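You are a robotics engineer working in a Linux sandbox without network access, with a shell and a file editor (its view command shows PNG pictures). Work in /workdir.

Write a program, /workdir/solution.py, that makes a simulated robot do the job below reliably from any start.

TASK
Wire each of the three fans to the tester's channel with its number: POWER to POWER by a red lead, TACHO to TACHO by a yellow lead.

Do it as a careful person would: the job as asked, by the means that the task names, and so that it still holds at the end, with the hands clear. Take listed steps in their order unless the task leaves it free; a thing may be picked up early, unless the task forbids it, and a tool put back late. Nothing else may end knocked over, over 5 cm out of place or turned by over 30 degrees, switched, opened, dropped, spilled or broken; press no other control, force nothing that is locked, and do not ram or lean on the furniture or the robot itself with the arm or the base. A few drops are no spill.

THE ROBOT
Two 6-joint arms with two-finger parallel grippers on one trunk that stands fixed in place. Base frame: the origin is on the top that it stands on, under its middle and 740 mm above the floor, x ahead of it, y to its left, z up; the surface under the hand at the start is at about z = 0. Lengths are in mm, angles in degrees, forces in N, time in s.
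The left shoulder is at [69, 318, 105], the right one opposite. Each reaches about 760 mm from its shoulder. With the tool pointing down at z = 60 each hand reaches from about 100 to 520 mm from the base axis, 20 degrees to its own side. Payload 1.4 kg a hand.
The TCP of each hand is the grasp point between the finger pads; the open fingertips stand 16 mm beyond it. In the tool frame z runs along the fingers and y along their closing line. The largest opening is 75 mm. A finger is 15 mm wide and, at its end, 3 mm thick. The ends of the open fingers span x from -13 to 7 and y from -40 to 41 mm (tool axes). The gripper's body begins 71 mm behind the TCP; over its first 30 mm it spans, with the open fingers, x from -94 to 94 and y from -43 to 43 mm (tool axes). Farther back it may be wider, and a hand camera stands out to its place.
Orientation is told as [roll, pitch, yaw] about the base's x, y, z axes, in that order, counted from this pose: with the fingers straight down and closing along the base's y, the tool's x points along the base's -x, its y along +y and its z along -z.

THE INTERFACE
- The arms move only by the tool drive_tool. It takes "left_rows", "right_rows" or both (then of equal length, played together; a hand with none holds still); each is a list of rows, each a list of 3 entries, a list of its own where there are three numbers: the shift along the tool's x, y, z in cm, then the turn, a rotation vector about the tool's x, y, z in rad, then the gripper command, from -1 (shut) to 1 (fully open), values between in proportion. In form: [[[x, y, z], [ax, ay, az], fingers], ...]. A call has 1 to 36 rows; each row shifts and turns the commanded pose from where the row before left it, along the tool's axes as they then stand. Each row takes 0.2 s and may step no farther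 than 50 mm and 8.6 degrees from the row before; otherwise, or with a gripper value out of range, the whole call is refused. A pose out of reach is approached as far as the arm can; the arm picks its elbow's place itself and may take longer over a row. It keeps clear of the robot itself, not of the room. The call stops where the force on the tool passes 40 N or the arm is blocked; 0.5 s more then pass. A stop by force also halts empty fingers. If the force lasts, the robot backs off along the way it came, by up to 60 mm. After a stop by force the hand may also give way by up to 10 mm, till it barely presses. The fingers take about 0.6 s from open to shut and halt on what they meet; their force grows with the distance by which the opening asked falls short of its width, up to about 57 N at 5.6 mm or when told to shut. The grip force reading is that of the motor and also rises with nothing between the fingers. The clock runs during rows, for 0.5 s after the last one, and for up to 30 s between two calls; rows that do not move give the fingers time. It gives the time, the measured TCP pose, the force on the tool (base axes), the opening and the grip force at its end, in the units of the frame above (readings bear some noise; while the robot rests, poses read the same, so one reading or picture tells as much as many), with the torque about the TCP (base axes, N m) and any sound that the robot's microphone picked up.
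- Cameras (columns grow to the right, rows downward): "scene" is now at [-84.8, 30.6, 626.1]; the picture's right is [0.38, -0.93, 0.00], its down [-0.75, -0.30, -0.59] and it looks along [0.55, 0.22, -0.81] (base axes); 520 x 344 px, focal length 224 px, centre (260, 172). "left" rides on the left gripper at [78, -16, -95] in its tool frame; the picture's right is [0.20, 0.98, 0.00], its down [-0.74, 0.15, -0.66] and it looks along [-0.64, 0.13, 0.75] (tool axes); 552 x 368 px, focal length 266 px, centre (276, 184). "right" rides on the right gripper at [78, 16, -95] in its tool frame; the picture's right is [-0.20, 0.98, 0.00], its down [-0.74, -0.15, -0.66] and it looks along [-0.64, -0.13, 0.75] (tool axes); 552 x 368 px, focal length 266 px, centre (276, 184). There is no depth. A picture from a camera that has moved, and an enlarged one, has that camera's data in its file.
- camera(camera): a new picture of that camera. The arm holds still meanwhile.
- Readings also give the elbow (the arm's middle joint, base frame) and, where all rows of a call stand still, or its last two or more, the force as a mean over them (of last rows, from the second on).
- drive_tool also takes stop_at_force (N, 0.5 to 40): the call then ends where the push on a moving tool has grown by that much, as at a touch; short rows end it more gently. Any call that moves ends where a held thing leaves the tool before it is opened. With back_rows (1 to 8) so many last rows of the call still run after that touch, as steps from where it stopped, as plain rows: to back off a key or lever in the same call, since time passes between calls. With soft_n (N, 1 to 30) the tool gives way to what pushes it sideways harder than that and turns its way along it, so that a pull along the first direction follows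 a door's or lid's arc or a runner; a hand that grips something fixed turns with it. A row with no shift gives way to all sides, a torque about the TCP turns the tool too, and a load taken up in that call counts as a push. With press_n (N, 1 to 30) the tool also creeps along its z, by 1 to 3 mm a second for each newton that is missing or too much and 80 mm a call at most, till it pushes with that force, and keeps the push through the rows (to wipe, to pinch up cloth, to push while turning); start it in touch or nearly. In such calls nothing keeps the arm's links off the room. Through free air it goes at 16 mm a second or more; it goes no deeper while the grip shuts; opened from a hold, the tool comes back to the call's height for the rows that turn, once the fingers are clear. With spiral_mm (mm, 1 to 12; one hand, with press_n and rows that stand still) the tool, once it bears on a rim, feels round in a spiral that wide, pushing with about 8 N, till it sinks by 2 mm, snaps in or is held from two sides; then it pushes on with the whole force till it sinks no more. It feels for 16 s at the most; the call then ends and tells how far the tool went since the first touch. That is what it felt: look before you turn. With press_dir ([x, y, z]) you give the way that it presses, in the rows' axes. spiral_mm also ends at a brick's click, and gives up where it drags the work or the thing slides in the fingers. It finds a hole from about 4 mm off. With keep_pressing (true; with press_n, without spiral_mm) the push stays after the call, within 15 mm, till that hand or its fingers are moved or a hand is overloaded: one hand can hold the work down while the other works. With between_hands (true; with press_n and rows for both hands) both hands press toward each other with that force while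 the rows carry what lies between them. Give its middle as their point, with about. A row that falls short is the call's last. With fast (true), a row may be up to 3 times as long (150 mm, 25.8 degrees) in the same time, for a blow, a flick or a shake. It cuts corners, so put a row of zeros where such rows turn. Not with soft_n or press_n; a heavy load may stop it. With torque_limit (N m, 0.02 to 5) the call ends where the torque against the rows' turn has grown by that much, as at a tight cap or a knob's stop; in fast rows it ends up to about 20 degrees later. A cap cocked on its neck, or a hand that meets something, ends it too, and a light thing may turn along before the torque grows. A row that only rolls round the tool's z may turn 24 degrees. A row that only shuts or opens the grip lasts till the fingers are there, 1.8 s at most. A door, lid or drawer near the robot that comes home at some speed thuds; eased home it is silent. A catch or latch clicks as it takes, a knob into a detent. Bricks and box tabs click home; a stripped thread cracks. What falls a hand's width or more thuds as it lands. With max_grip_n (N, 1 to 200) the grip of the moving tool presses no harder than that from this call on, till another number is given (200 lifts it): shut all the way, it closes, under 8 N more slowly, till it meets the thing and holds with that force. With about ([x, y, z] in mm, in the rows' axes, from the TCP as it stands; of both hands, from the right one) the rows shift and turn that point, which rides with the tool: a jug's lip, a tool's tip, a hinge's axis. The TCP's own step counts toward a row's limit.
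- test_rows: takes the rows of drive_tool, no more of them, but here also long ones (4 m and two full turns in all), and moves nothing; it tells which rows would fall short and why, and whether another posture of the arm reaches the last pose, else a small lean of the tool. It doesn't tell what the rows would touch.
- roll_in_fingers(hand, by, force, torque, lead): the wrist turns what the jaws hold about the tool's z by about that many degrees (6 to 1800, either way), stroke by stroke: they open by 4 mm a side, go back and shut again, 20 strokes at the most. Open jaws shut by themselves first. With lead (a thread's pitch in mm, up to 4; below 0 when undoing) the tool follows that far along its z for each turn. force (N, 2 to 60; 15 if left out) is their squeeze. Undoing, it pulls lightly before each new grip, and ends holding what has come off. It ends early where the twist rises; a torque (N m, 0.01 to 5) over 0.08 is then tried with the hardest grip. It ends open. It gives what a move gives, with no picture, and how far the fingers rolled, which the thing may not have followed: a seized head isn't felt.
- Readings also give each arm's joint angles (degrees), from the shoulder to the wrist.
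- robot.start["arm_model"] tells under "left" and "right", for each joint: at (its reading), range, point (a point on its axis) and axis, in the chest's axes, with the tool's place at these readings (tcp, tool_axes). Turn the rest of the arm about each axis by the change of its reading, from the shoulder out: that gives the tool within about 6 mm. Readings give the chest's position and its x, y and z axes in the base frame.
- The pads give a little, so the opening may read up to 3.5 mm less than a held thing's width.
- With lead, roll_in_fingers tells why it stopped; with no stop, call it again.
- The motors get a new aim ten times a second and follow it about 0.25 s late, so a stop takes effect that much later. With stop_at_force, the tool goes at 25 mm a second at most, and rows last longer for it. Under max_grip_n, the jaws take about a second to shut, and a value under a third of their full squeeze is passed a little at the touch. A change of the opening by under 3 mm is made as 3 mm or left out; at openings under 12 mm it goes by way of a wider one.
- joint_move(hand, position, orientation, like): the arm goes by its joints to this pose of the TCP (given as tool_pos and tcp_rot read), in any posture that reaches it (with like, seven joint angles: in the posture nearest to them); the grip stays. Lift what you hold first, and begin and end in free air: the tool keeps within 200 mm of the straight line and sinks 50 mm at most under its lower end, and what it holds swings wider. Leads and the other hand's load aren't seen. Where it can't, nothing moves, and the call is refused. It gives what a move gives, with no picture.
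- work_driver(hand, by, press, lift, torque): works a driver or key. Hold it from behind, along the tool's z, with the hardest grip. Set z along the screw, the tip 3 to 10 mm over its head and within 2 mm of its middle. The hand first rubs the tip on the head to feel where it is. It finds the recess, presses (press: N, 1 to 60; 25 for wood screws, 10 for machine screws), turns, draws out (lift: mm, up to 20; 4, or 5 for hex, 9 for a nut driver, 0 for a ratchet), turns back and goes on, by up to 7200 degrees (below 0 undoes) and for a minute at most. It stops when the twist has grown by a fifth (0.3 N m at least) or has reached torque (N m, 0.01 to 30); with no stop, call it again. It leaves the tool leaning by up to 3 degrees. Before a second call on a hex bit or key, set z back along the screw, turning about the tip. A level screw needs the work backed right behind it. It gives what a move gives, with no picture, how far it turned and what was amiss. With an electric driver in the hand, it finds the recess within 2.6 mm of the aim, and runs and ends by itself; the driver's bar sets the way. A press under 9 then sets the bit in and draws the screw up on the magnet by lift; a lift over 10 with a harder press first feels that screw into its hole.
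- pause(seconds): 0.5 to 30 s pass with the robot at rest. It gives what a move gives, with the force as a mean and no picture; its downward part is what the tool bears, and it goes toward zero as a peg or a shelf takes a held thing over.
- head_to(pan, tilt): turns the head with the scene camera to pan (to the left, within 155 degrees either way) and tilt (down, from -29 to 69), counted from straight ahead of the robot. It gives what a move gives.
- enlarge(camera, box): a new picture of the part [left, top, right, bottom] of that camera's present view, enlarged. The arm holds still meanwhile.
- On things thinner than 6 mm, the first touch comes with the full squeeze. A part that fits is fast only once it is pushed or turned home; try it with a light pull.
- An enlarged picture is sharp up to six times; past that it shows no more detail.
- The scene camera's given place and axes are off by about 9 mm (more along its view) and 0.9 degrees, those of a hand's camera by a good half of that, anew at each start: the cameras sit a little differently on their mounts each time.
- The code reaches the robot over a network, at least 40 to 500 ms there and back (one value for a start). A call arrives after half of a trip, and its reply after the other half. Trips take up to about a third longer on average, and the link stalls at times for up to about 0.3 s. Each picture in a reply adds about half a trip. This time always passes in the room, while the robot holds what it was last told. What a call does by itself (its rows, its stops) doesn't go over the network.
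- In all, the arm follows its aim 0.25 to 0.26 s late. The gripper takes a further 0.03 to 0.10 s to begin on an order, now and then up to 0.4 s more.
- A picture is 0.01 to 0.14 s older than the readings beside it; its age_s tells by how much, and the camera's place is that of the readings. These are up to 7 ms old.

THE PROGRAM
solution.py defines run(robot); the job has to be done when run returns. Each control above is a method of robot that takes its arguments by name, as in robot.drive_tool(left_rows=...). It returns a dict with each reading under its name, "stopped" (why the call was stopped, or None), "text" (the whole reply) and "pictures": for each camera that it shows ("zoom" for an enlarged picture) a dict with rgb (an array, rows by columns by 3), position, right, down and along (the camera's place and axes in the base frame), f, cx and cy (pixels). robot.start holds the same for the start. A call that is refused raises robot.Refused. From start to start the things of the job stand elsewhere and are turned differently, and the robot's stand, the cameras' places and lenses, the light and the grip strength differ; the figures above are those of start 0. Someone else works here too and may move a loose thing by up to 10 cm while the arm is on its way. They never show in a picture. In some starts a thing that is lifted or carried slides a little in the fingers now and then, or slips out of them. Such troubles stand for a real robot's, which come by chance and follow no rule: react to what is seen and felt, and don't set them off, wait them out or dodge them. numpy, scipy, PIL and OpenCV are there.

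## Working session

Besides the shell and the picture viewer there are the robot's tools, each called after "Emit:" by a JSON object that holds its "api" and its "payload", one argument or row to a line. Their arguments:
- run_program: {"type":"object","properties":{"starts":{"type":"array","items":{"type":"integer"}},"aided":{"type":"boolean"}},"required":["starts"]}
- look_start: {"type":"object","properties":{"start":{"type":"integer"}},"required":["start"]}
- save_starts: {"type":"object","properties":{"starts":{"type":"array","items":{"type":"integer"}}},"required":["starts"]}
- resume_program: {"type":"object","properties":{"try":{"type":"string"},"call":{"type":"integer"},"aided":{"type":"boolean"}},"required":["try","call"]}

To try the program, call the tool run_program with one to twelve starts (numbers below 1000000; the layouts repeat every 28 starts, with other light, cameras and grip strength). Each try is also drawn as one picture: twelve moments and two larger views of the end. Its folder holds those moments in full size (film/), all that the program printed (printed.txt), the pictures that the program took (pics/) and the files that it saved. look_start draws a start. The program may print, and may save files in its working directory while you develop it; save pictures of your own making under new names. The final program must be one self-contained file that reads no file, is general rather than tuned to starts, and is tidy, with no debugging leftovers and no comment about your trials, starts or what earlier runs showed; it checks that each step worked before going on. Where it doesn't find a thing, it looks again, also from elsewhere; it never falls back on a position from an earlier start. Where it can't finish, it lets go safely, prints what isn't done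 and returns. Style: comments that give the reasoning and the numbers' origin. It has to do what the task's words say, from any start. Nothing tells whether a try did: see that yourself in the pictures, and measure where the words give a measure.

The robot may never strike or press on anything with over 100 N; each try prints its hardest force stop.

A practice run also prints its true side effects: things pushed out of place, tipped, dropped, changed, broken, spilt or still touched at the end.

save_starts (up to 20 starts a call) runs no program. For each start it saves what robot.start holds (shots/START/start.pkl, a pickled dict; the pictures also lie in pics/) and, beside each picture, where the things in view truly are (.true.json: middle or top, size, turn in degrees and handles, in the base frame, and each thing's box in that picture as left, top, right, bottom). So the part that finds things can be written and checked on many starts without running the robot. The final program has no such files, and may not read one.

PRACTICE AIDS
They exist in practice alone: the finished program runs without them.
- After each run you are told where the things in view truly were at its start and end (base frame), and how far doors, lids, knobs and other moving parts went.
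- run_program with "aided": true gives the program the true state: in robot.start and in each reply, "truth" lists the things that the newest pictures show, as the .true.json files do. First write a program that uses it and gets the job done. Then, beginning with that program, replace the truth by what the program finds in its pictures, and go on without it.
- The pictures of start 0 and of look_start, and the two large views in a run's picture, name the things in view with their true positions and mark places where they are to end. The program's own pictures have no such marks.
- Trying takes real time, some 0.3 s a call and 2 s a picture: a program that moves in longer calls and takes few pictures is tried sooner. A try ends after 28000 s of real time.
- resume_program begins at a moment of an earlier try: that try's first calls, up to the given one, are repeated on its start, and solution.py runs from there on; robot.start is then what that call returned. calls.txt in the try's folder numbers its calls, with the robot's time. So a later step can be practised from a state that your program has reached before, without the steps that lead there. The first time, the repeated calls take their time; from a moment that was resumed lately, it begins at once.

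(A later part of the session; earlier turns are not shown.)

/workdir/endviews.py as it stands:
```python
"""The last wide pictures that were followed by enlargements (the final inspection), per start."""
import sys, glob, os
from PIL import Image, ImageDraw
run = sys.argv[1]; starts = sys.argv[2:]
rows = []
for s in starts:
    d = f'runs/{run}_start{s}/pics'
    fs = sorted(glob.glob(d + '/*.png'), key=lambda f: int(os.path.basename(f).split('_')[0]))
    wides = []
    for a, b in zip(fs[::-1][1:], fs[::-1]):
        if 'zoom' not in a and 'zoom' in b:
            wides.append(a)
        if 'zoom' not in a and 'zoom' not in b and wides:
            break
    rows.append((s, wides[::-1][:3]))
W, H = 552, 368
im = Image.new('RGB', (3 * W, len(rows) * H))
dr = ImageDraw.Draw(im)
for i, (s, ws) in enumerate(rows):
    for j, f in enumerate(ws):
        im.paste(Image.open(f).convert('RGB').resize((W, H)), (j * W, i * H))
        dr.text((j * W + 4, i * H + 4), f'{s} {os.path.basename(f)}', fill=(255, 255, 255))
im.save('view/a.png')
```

View /workdir/view/a.png

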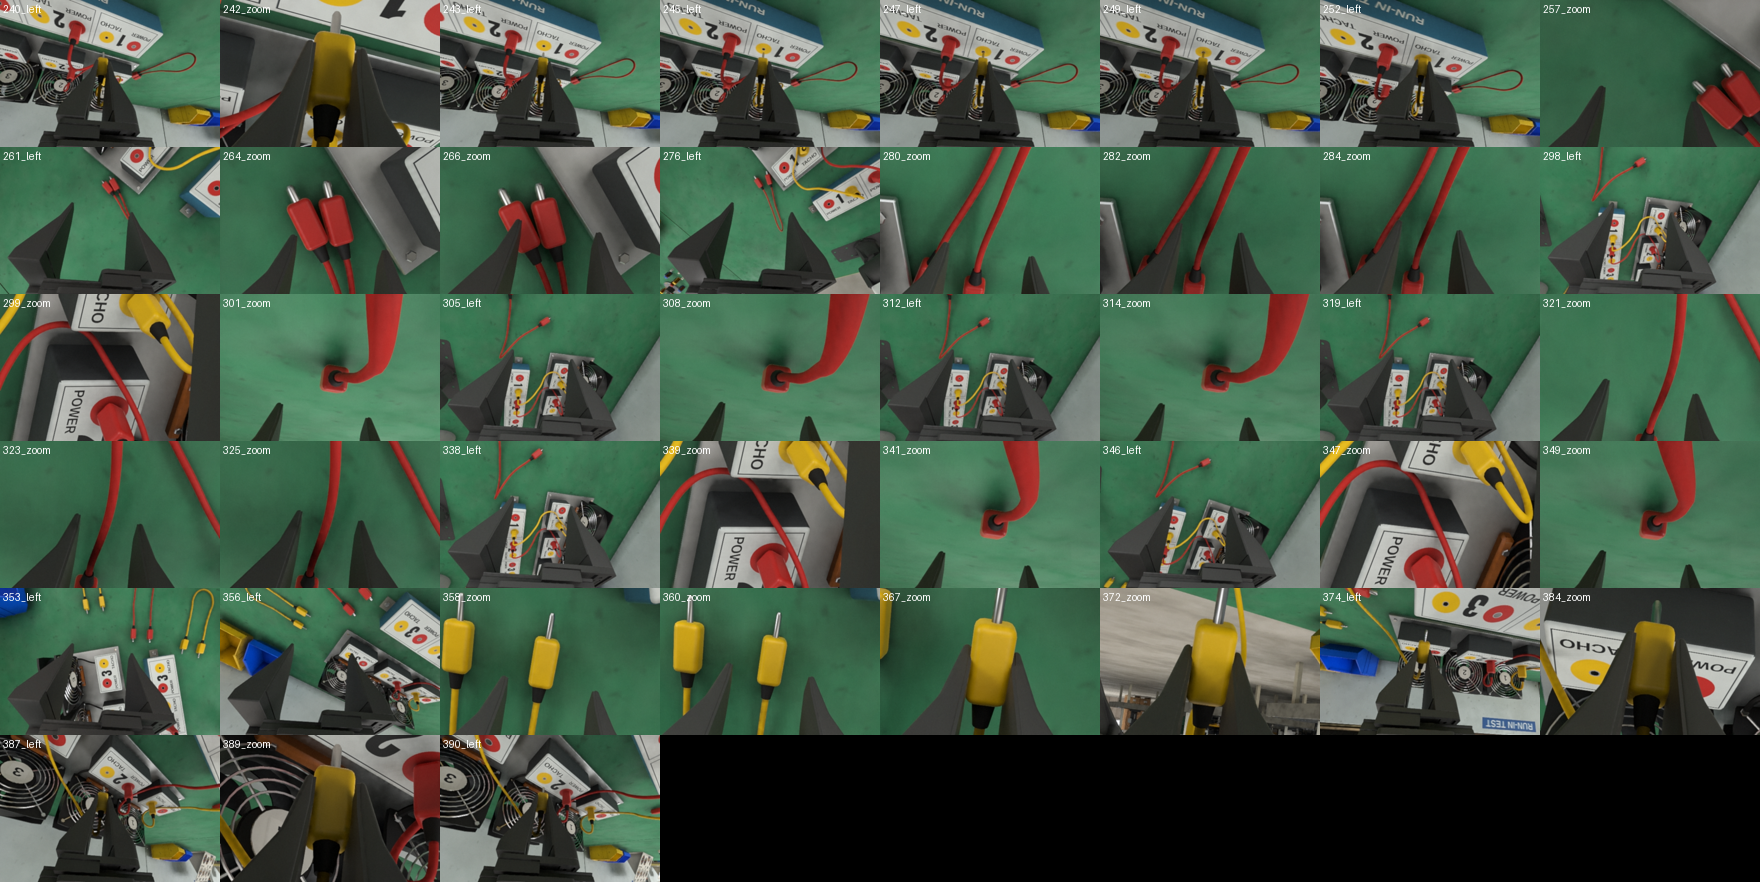

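Emit:
{"api": "run_program", "payload": {
  "starts": [1012,1013,1014,1015,1016,1017,1018,1019,1020,1021,1022,1023]
}}

```text
start 1012: the program ran to its end; ended at 1642 s after 820 calls; force stops 1, the hardest at 40 N; side effects: none; picture: runs/051_start1012/film.png
truly, at the start (base frame, mm): red test lead middle [127.0, 548.0, 3.0]; red plug middle [90.0, 451.0, 7.0], turned -87.0 degrees; red plug middle [138.0, 445.0, 7.0], turned -86.0 degrees; red test lead middle [303.0, -116.0, 3.0]; red plug middle [282.0, -15.0, 7.0], turned -88.0 degrees; red plug middle [330.0, -17.0, 7.0], turned -75.0 degrees; red test lead middle [465.0, 561.0, 3.0]; yellow test lead middle [157.0, -106.0, 3.0]; yellow plug middle [131.0, -4.0, 7.0], turned -87.0 degrees; yellow plug middle [179.0, -3.0, 7.0], turned -95.0 degrees; yellow test lead middle [354.0, 652.0, 3.0]; yellow plug middle [294.0, 565.0, 7.0], turned -106.0 degrees; yellow test lead middle [469.0, -102.0, 3.0]; yellow plug middle [490.0, 2.0, 7.0], turned -113.0 degrees; yellow plug middle [533.0, -18.0, 7.0], turned -120.0 degrees; yellow run-in bench bin middle [655.0, -340.0, 50.0], turned -93.0 degrees
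truly, at the end (base frame, mm): red test lead middle [315.0, 295.0, 71.0]; red plug middle [367.0, 271.0, 60.0], turned 151.0 degrees; red test lead middle [320.0, 127.0, 74.0]; red plug middle [367.0, 136.0, 59.0], turned 29.0 degrees; red plug middle [228.0, 171.0, 60.0], turned 179.0 degrees; red test lead middle [318.0, 407.0, 66.0]; yellow test lead middle [321.0, 200.0, 73.0]; yellow plug middle [367.0, 219.0, 57.0], turned 30.0 degrees; yellow plug middle [227.0, 219.0, 57.0], turned 180.0 degrees; yellow test lead middle [326.0, 352.0, 76.0]; yellow plug middle [367.0, 354.0, 57.0], turned 150.0 degrees; yellow test lead middle [326.0, 95.0, 83.0]; yellow plug middle [367.0, 84.0, 57.0], turned 29.0 degrees; yellow plug middle [227.0, 119.0, 57.0], turned -91.0 degrees
red lead 2: the red plug isn't where it was seen
red lead 2: missed the red plug
All twelve plugs have snapped home.

start 1013: the program ran to its end; ended at 1503 s after 717 calls; force stops 1, the hardest at 40 N; side effects: none; picture: runs/051_start1013/film.png
truly, at the start (base frame, mm): red test lead middle [182.0, 52.0, 5.0]; red plug middle [130.0, -44.0, 7.0], turned 77.0 degrees; red plug middle [179.0, -45.0, 7.0], turned -111.0 degrees; red test lead middle [298.0, -640.0, 3.0]; red plug middle [328.0, -541.0, 7.0], turned -116.0 degrees; red plug middle [369.0, -565.0, 7.0], turned -103.0 degrees; red test lead middle [522.0, 53.0, 3.0]; red plug middle [468.0, -36.0, 7.0], turned -98.0 degrees; red plug middle [514.0, -50.0, 7.0], turned -97.0 degrees; yellow test lead middle [108.0, -649.0, 3.0]; yellow plug middle [135.0, -547.0, 7.0], turned -116.0 degrees; yellow plug middle [177.0, -570.0, 7.0], turned -124.0 degrees; yellow test lead middle [263.0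, 44.0, 5.0]; yellow plug middle [289.0, -58.0, 7.0], turned -138.0 degrees; yellow plug middle [333.0, -37.0, 7.0], turned 170.0 degrees; yellow test lead middle [525.0, -621.0, 3.0]
truly, at the end (base frame, mm): red test lead middle [317.0, -260.0, 72.0]; red plug middle [366.0, -279.0, 60.0], turned 151.0 degrees; red test lead middle [323.0, -146.0, 74.0]; red plug middle [368.0, -144.0, 60.0], turned 151.0 degrees; red plug middle [226.0, -179.0, 60.0], turned -88.0 degrees; yellow test lead middle [327.0, -199.0, 77.0]; yellow plug middle [367.0, -196.0, 57.0], turned -28.0 degrees
yellow lead 1: the yellow plug isn't where it was seen
yellow lead 1: missed the yellow cord
yellow lead 3: missed the yellow cord
All twelve plugs have snapped home.

start 1014: the program ran to its end; ended at 1512 s after 762 calls; force stops 0; side effects: none; picture: runs/051_start1014/film.png
truly, at the start (base frame, mm): red test lead middle [208.0, 9.0, 3.0]; red plug middle [192.0, -93.0, 7.0], turned -75.0 degrees; red plug middle [240.0, -89.0, 7.0], turned -75.0 degrees; red test lead middle [437.0, -706.0, 3.0]; red plug middle [377.0, -622.0, 7.0], turned -64.0 degrees; red plug middle [421.0, -604.0, 7.0], turned -51.0 degrees; red test lead middle [593.0, 35.0, 3.0]; red plug middle [527.0, -45.0, 7.0], turned -106.0 degrees; red plug middle [570.0, -66.0, 7.0], turned -105.0 degrees; yellow test lead middle [195.0, -705.0, 3.0]; yellow plug middle [181.0, -600.0, 7.0], turned -94.0 degrees; yellow plug middle [229.0, -605.0, 7.0], turned -101.0 degrees; yellow test lead middle [381.0, 85.0, 3.0]; yellow plug middle [377.0, -21.0, 7.0], turned -74.0 degrees; yellow plug middle [424.0, -12.0, 7.0], turned -89.0 degrees; yellow test lead middle [579.0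, -625.0, 3.0]
truly, at the end (base frame, mm): red test lead middle [369.0, -259.0, 71.0]; red plug middle [417.0, -279.0, 59.0], turned 151.0 degrees; red test lead middle [374.0, -417.0, 77.0]; red plug middle [278.0, -379.0, 60.0], turned -170.0 degrees; red test lead middle [368.0, -173.0, 88.0]; red plug middle [416.0, -144.0, 60.0], turned 151.0 degrees; red plug middle [276.0, -179.0, 60.0], turned -89.0 degrees; yellow plug middle [417.0, -331.0, 57.0], turned 26.0 degrees; yellow test lead middle [370.0, -190.0, 76.0]; yellow plug middle [417.0, -196.0, 58.0], turned 152.0 degrees; yellow plug middle [277.0, -231.0, 57.0], turned 1.0 degrees; yellow test lead middle [361.0, -466.0, 84.0]; yellow plug middle [277.0, -431.0, 57.0], turned 180.0 degrees
All twelve plugs have snapped home.

start 1015: the program ran to its end; ended at 1576 s after 678 calls; force stops 0; side effects: none; picture: runs/051_start1015/film.png
truly, at the start (base frame, mm): red test lead middle [190.0, 28.0, 3.0]; red plug middle [198.0, -75.0, 7.0], turned -62.0 degrees; red plug middle [244.0, -60.0, 7.0], turned -61.0 degrees; red test lead middle [310.0, -655.0, 3.0]; red plug middle [237.0, -583.0, 7.0], turned -53.0 degrees; red plug middle [277.0, -557.0, 7.0], turned -41.0 degrees; red test lead middle [507.0, 30.0, 3.0]; red plug middle [454.0, -59.0, 7.0], turned -97.0 degrees; red plug middle [500.0, -73.0, 7.0], turned -96.0 degrees; yellow test lead middle [137.0, -541.0, 3.0]; yellow plug middle [200.0, -457.0, 7.0], turned -119.0 degrees; yellow test lead middle [357.0, 47.0, 3.0]; yellow plug middle [329.0, -54.0, 7.0], turned -87.0 degrees; yellow plug middle [377.0, -56.0, 7.0], turned -102.0 degrees; yellow test lead middle [430.0, -683.0, 3.0]; yellow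 plug middle [440.0, -578.0, 7.0], turned -107.0 degrees
truly, at the end (base frame, mm): red test lead middle [366.0, -257.0, 73.0]; red test lead middle [372.0, -420.0, 75.0]; red plug middle [417.0, -414.0, 59.0], turned 29.0 degrees; red test lead middle [378.0, -152.0, 80.0]; red plug middle [418.0, -144.0, 60.0], turned 151.0 degrees; red plug middle [276.0, -179.0, 60.0], turned -89.0 degrees; yellow test lead middle [373.0, -190.0, 74.0]; yellow plug middle [417.0, -196.0, 57.0], turned 152.0 degrees; yellow test lead middle [370.0, -466.0, 67.0]; yellow plug middle [417.0, -466.0, 57.0], turned 26.0 degrees
yellow lead 1: the yellow plug isn't where it was seen
All twelve plugs have snapped home.

start 1016: the program ran to its end; ended at 1289 s after 676 calls; force stops 0; side effects: none; picture: runs/051_start1016/film.png
truly, at the start (base frame, mm): red test lead middle [91.0, 84.0, 4.0]; red plug middle [112.0, -21.0, 7.0], turned -168.0 degrees; red plug middle [151.0, 4.0, 7.0], turned -106.0 degrees; red test lead middle [577.0, -378.0, 3.0]; red plug middle [488.0, -326.0, 7.0], turned -40.0 degrees; red plug middle [521.0, -291.0, 7.0], turned 45.0 degrees; red test lead middle [184.0, 164.0, 3.0]; red plug middle [273.0, 111.0, 7.0], turned -7.0 degrees; red plug middle [287.0, 157.0, 7.0], turned -6.0 degrees; yellow test lead middle [526.0, -496.0, 3.0]; yellow plug middle [452.0, -422.0, 7.0], turned -56.0 degrees; yellow test lead middle [152.0, 58.0, 3.0]; yellow plug middle [241.0, 1.0, 7.0], turned -23.0 degrees; yellow plug middle [257.0, 47.0, 7.0], turned -25.0 degrees; yellow test lead middle [745.0, -421.0, 3.0]; yellow plug middle [680.0, -338.0, 7.0], turned -64.0 degrees
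truly, at the end (base frame, mm): red test lead middle [378.0, -127.0, 77.0]; red plug middle [322.0, -214.0, 59.0], turned 135.0 degrees; red plug middle [422.0, -115.0, 59.0], turned -164.0 degrees; red test lead middle [491.0, -247.0, 74.0]; red plug middle [516.0, -210.0, 60.0], turned 65.0 degrees; red plug middle [394.0, -284.0, 60.0], turned -135.0 degrees; red test lead middle [289.0, -51.0, 66.0]; red plug middle [327.0, -19.0, 60.0], turned -163.0 degrees; red plug middle [251.0, -143.0, 60.0], turned -34.0 degrees; yellow test lead middle [440.0, -199.0, 71.0]; yellow plug middle [458.0, -151.0, 57.0], turned 71.0 degrees; yellow plug middle [359.0, -251.0, 57.0], turned -135.0 degrees; yellow test lead middle [341.0, -89.0, 78.0]; yellow plug middle [363.0, -56.0, 57.0], turned -164.0 degrees; yellow plug middle [288.0, -180.0, 57.0], turned -45.0 degrees; yellow test lead middle [513.0, -288.0, 83.0]
All twelve plugs have snapped home.

start 1017: the program ran to its end; ended at 1709 s after 846 calls; force stops 0; side effects: none; picture: runs/051_start1017/film.png
truly, at the start (base frame, mm): red test lead middle [108.0, 33.0, 3.0]; red plug middle [132.0, -67.0, 7.0], turned -58.0 degrees; red plug middle [175.0, -46.0, 7.0], turned -48.0 degrees; red test lead middle [573.0, -458.0, 3.0]; red plug middle [528.0, -367.0, 7.0], turned -58.0 degrees; red plug middle [574.0, -353.0, 7.0], turned 85.0 degrees; red test lead middle [339.0, 168.0, 3.0]; red plug middle [422.0, 106.0, 7.0], turned -13.0 degrees; red plug middle [441.0, 151.0, 7.0], turned -12.0 degrees; yellow test lead middle [562.0, -562.0, 3.0]; yellow plug middle [474.0, -503.0, 7.0], turned -34.0 degrees; yellow plug middle [509.0, -472.0, 7.0], turned -43.0 degrees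; yellow test lead middle [94.0, 80.0, 4.0]; yellow plug middle [180.0, 22.0, 7.0], turned -5.0 degrees; yellow plug middle [201.0, 64.0, 7.0], turned 63.0 degrees; yellow test lead middle [667.0, -365.0, 3.0]
truly, at the end (base frame, mm): red test lead middle [376.0, -128.0, 73.0]; red plug middle [322.0, -214.0, 60.0], turned 136.0 degrees; red plug middle [422.0, -115.0, 60.0], turned -164.0 degrees; red test lead middle [492.0, -259.0, 63.0]; red plug middle [516.0, -210.0, 60.0], turned 55.0 degrees; red plug middle [394.0, -284.0, 60.0], turned -135.0 degrees; red test lead middle [278.0, -48.0, 70.0]; red plug middle [251.0, -143.0, 60.0], turned 136.0 degrees; red plug middle [327.0, -19.0, 60.0], turned -144.0 degrees; yellow test lead middle [453.0, -210.0, 95.0]; yellow plug middle [458.0, -151.0, 57.0], turned 74.0 degrees; yellow plug middle [360.0, -250.0, 57.0], turned -134.0 degrees; yellow test lead middle [300.0, -81.0, 72.0]; yellow plug middle [289.0, -180.0, 57.0], turned -133.0 degrees; yellow plug middle [363.0, -56.0, 57.0], turned -72.0 degrees; yellow test lead middle [496.0, -283.0, 89.0]
yellow lead 3: the arm was stopped
yellow lead 3: the yellow cord isn't where it was expected
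All twelve plugs have snapped home.

start 1018: the program ran to its end; ended at 1735 s after 754 calls; force stops 0; side effects: none; picture: runs/051_start1018/film.png
truly, at the start (base frame, mm): red test lead middle [131.0, 462.0, 3.0]; red plug middle [164.0, 364.0, 7.0], turned -48.0 degrees; red plug middle [205.0, 390.0, 7.0], turned -47.0 degrees; red test lead middle [360.0, -193.0, 3.0]; red plug middle [351.0, -91.0, 7.0], turned -94.0 degrees; red plug middle [398.0, -97.0, 7.0], turned -81.0 degrees; red test lead middle [563.0, 542.0, 3.0]; yellow test lead middle [293.0, -156.0, 3.0]; yellow plug middle [253.0, -59.0, 7.0], turned -79.0 degrees; yellow plug middle [300.0, -51.0, 7.0], turned -86.0 degrees; yellow test lead middle [317.0, 572.0, 3.0]; yellow plug middle [355.0, 473.0, 7.0], turned -50.0 degrees; yellow plug middle [395.0, 500.0, 7.0], turned -65.0 degrees; yellow test lead middle [490.0, -140.0, 3.0]; yellow plug middle [509.0, -37.0, 7.0], turned -111.0 degrees; yellow plug middle [553.0, -56.0, 7.0], turned -119.0 degrees
truly, at the end (base frame, mm): red test lead middle [372.0, 261.0, 82.0]; red plug middle [277.0, 221.0, 59.0], turned 180.0 degrees; red plug middle [417.0, 221.0, 60.0], turned 151.0 degrees; red test lead middle [369.0, 76.0, 74.0]; red plug middle [417.0, 86.0, 59.0], turned 29.0 degrees; red plug middle [277.0, 121.0, 60.0], turned 179.0 degrees; red test lead middle [377.0, 349.0, 78.0]; red plug middle [416.0, 356.0, 60.0], turned 151.0 degrees; yellow test lead middle [371.0, 146.0, 75.0]; yellow plug middle [417.0, 169.0, 57.0], turned 29.0 degrees; yellow plug middle [277.0, 169.0, 57.0], turned 179.0 degrees; yellow test lead middle [374.0, 309.0, 74.0]; yellow plug middle [417.0, 304.0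, 57.0], turned 150.0 degrees; yellow plug middle [277.0, 269.0, 57.0], turned 0.0 degrees; yellow test lead middle [374.0, 63.0, 86.0]; yellow plug middle [417.0, 34.0, 57.0], turned 28.0 degrees
All twelve plugs have snapped home.

start 1019: the program ran to its end; ended at 1375 s after 694 calls; force stops 0; side effects: none; picture: runs/051_start1019/film.png
truly, at the start (base frame, mm): red test lead middle [251.0, 535.0, 3.0]; red plug middle [179.0, 461.0, 7.0], turned -110.0 degrees; red plug middle [221.0, 437.0, 7.0], turned -109.0 degrees; red test lead middle [394.0, -171.0, 3.0]; red plug middle [361.0, -73.0, 7.0], turned -81.0 degrees; red plug middle [409.0, -69.0, 7.0], turned -68.0 degrees; red test lead middle [471.0, 562.0, 3.0]; red plug middle [436.0, 465.0, 7.0], turned -86.0 degrees; red plug middle [484.0, 460.0, 7.0], turned -85.0 degrees; yellow test lead middle [169.0, -101.0, 3.0]; yellow plug middle [205.0, -2.0, 7.0], turned -122.0 degrees; yellow plug middle [245.0, -29.0, 7.0], turned -129.0 degrees; yellow test lead middle [337.0, 521.0, 3.0]; yellow plug middle [291.0, 426.0, 7.0], turned -97.0 degrees; yellow plug middle [337.0, 415.0, 7.0], turned -112.0 degrees; yellow test lead middle [474.0, -139.0, 3.0]
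truly, at the end (base frame, mm): red test lead middle [368.0, 243.0, 70.0]; red plug middle [417.0, 221.0, 59.0], turned 151.0 degrees; red plug middle [277.0, 221.0, 59.0], turned 0.0 degrees; red test lead middle [374.0, 80.0, 75.0]; red plug middle [418.0, 86.0, 60.0], turned 29.0 degrees; red plug middle [277.0, 121.0, 59.0], turned 179.0 degrees; red test lead middle [378.0, 348.0, 79.0]; red plug middle [417.0, 356.0, 59.0], turned 150.0 degrees; red plug middle [277.0, 321.0, 59.0], turned -29.0 degrees; yellow test lead middle [371.0, 149.0, 72.0]; yellow plug middle [417.0, 169.0, 57.0], turned 30.0 degrees; yellow plug middle [277.0, 169.0, 57.0], turned 180.0 degrees; yellow test lead middle [373.0, 310.0, 74.0]; yellow plug middle [417.0, 304.0, 57.0], turned 151.0 degrees; yellow plug middle [277.0, 269.0, 57.0], turned 10.0 degrees; yellow test lead middle [375.0, 41.0, 91.0]
yellow lead 3: missed the yellow plug
All twelve plugs have snapped home.

start 1020: the program ran to its end; ended at 1414 s after 709 calls; force stops 0; side effects: none; picture: runs/051_start1020/film.png
truly, at the start (base frame, mm): red test lead middle [239.0, 417.0, 3.0]; red plug middle [170.0, 340.0, 7.0], turned -109.0 degrees; red plug middle [212.0, 317.0, 7.0], turned -108.0 degrees; red test lead middle [347.0, -157.0, 3.0]; red plug middle [354.0, -54.0, 7.0], turned -103.0 degrees; red plug middle [400.0, -68.0, 7.0], turned -90.0 degrees; red test lead middle [455.0, 576.0, 3.0]; red plug middle [491.0, 479.0, 7.0], turned -46.0 degrees; red plug middle [531.0, 506.0, 7.0], turned -45.0 degrees; yellow test lead middle [242.0, -197.0, 3.0]; yellow plug middle [257.0, -93.0, 7.0], turned -110.0 degrees; yellow plug middle [301.0, -110.0, 7.0], turned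 -117.0 degrees; yellow test lead middle [345.0, 592.0, 3.0]; yellow plug middle [374.0, 491.0, 7.0], turned -55.0 degrees; yellow plug middle [416.0, 514.0, 7.0], turned -71.0 degrees; yellow test lead middle [566.0, -163.0, 3.0]
truly, at the end (base frame, mm): red test lead middle [368.0, 242.0, 71.0]; red plug middle [417.0, 221.0, 60.0], turned 150.0 degrees; red plug middle [276.0, 221.0, 60.0], turned 0.0 degrees; red test lead middle [371.0, 77.0, 73.0]; red plug middle [417.0, 86.0, 59.0], turned 28.0 degrees; red plug middle [278.0, 121.0, 60.0], turned 179.0 degrees; red test lead middle [372.0, 357.0, 72.0]; red plug middle [418.0, 356.0, 60.0], turned 151.0 degrees; red plug middle [276.0, 321.0, 60.0], turned -70.0 degrees; yellow test lead middle [372.0, 146.0, 76.0]; yellow plug middle [417.0, 169.0, 57.0], turned 29.0 degrees; yellow plug middle [277.0, 169.0, 57.0], turned 179.0 degrees; yellow test lead middle [374.0, 310.0, 74.0]; yellow plug middle [417.0, 304.0, 57.0], turned 150.0 degrees; yellow plug middle [277.0, 269.0, 57.0], turned 0.0 degrees; yellow test lead middle [353.0, 40.0, 78.0]
All twelve plugs have snapped home.

start 1021: the program ran to its end; ended at 1262 s after 692 calls; force stops 0; side effects: none; picture: runs/051_start1021/film.png
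truly, at the start (base frame, mm): red test lead middle [301.0, 586.0, 3.0]; red test lead middle [315.0, -133.0, 3.0]; red plug middle [336.0, -32.0, 7.0], turned -111.0 degrees; red plug middle [379.0, -52.0, 7.0], turned -98.0 degrees; red test lead middle [494.0, 563.0, 3.0]; red plug middle [494.0, 460.0, 7.0], turned -66.0 degrees; yellow test lead middle [212.0, -104.0, 3.0]; yellow plug middle [165.0, -10.0, 7.0], turned -75.0 degrees; yellow plug middle [212.0, 1.0, 7.0], turned -83.0 degrees; yellow test lead middle [392.0, 536.0, 3.0]; yellow plug middle [377.0, 431.0, 7.0], turned -80.0 degrees; yellow plug middle [424.0, 435.0, 7.0], turned -95.0 degrees; yellow test lead middle [520.0, -117.0, 3.0]; yellow plug middle [562.0, -21.0, 7.0], turned -125.0 degrees; yellow plug middle [600.0, -49.0, 7.0], turned -132.0 degrees; blue run-in bench bin middle [705.0, -225.0, 50.0], turned -88.0 degrees
truly, at the end (base frame, mm): red test lead middle [369.0, 246.0, 79.0]; red plug middle [416.0, 221.0, 60.0], turned 150.0 degrees; red plug middle [276.0, 221.0, 60.0], turned 0.0 degrees; red test lead middle [371.0, 77.0, 74.0]; red plug middle [278.0, 120.0, 60.0], turned 179.0 degrees; red test lead middle [372.0, 357.0, 73.0]; red plug middle [417.0, 356.0, 59.0], turned 152.0 degrees; red plug middle [276.0, 321.0, 60.0], turned -71.0 degrees; yellow test lead middle [371.0, 149.0, 73.0]; yellow plug middle [277.0, 169.0, 57.0], turned 180.0 degrees; yellow test lead middle [375.0, 308.0, 75.0]; yellow plug middle [417.0, 304.0, 57.0], turned 149.0 degrees; yellow plug middle [277.0, 269.0, 57.0], turned 1.0 degrees; yellow test lead middle [381.0, 35.0, 78.0]; yellow plug middle [278.0, 69.0, 57.0], turned -1.0 degrees
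All twelve plugs have snapped home.

start 1022: the program ran to its end; ended at 1660 s after 816 calls; force stops 0; side effects: none; picture: runs/051_start1022/film.png
truly, at the start (base frame, mm): red test lead middle [168.0, 17.0, 3.0]; red plug middle [160.0, -86.0, 7.0], turned -70.0 degrees; red plug middle [208.0, -78.0, 7.0], turned -70.0 degrees; red test lead middle [305.0, -661.0, 4.0]; red plug middle [343.0, -573.0, 8.0], turned -134.0 degrees; red plug middle [375.0, -582.0, 7.0], turned 52.0 degrees; red test lead middle [561.0, 21.0, 3.0]; red plug middle [557.0, -83.0, 7.0], turned -69.0 degrees; red plug middle [604.0, -73.0, 7.0], turned -68.0 degrees; yellow test lead middle [246.0, -586.0, 5.0]; yellow plug middle [174.0, -508.0, 7.0], turned -135.0 degrees; yellow plug middle [217.0, -487.0, 7.0], turned -157.0 degrees; yellow test lead middle [304.0, 53.0, 3.0]; yellow plug middle [327.0, -51.0, 7.0], turned -59.0 degrees; yellow plug middle [370.0, -30.0, 7.0], turned -74.0 degrees; yellow test lead middle [446.0, -677.0, 3.0]
truly, at the end (base frame, mm): red test lead middle [368.0, -259.0, 71.0]; red test lead middle [363.0, -422.0, 72.0]; red plug middle [418.0, -414.0, 60.0], turned -60.0 degrees; red test lead middle [362.0, -174.0, 99.0]; red plug middle [418.0, -145.0, 60.0], turned 111.0 degrees; red plug middle [277.0, -179.0, 59.0], turned 0.0 degrees; yellow plug middle [417.0, -331.0, 57.0], turned 28.0 degrees; yellow test lead middle [369.0, -187.0, 72.0]; yellow plug middle [277.0, -231.0, 57.0], turned 1.0 degrees; yellow test lead middle [365.0, -466.0, 85.0]
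red lead 1: missed the red plug
red lead 1: missed the red plug
yellow lead 3: no way to grip the yellow plug
yellow lead 3: no way to grip the yellow plug
All twelve plugs have snapped home.

start 1023: the program ran to its end; ended at 1419 s after 778 calls; force stops 1, the hardest at 40 N; side effects: none; picture: runs/051_start1023/film.png
truly, at the start (base frame, mm): red test lead middle [100.0, -53.0, 3.0]; red plug middle [107.0, -156.0, 7.0], turned -62.0 degrees; red plug middle [153.0, -141.0, 7.0], turned -62.0 degrees; red test lead middle [554.0, -413.0, 3.0]; red plug middle [485.0, -336.0, 7.0], turned -58.0 degrees; red plug middle [527.0, -313.0, 7.0], turned -45.0 degrees; red test lead middle [238.0, 197.0, 3.0]; red plug middle [316.0, 130.0, 7.0], turned -17.0 degrees; red plug middle [338.0, 173.0, 7.0], turned -16.0 degrees; yellow test lead middle [549.0, -527.0, 3.0]; yellow plug middle [453.0, -483.0, 7.0], turned -36.0 degrees; yellow plug middle [482.0, -445.0, 7.0], turned -44.0 degrees; yellow test lead middle [101.0, 75.0, 3.0]; yellow plug middle [150.0, -19.0, 7.0], turned -44.0 degrees; yellow plug middle [186.0, 12.0, 7.0], turned -59.0 degrees; yellow test lead middle [644.0, -383.0, 3.0]
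truly, at the end (base frame, mm): red test lead middle [378.0, -134.0, 67.0]; red plug middle [322.0, -214.0, 60.0], turned 135.0 degrees; red plug middle [421.0, -114.0, 60.0], turned -165.0 degrees; red test lead middle [491.0, -246.0, 74.0]; red plug middle [516.0, -210.0, 60.0], turned 64.0 degrees; red plug middle [394.0, -284.0, 60.0], turned -136.0 degrees; red test lead middle [290.0, -53.0, 67.0]; red plug middle [326.0, -19.0, 60.0], turned -164.0 degrees; red plug middle [251.0, -144.0, 60.0], turned -45.0 degrees; yellow test lead middle [439.0, -200.0, 71.0]; yellow plug middle [458.0, -151.0, 58.0], turned 74.0 degrees; yellow plug middle [359.0, -250.0, 57.0], turned -135.0 degrees; yellow test lead middle [323.0, -81.0, 79.0]; yellow plug middle [289.0, -179.0, 57.0], turned 136.0 degrees; yellow plug middle [363.0, -56.0, 57.0], turned -163.0 degrees; yellow test lead middle [530.0, -288.0, 96.0]
yellow lead 2: missed the yellow plug
yellow lead 2: the arm was stopped on its way
yellow lead 2: missed the yellow plug
All twelve plugs have snapped home.
```

```bash
cd /workdir; python3 endviews.py 051 1012 1013 1014 1015; cp view/a.png view/b.png; python3 endviews.py 051 1016 1017 1018 1019; cp view/a.png view/c.png; python3 endviews.py 051 1020 1021 1022 1023
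```

```text
(no output)
```

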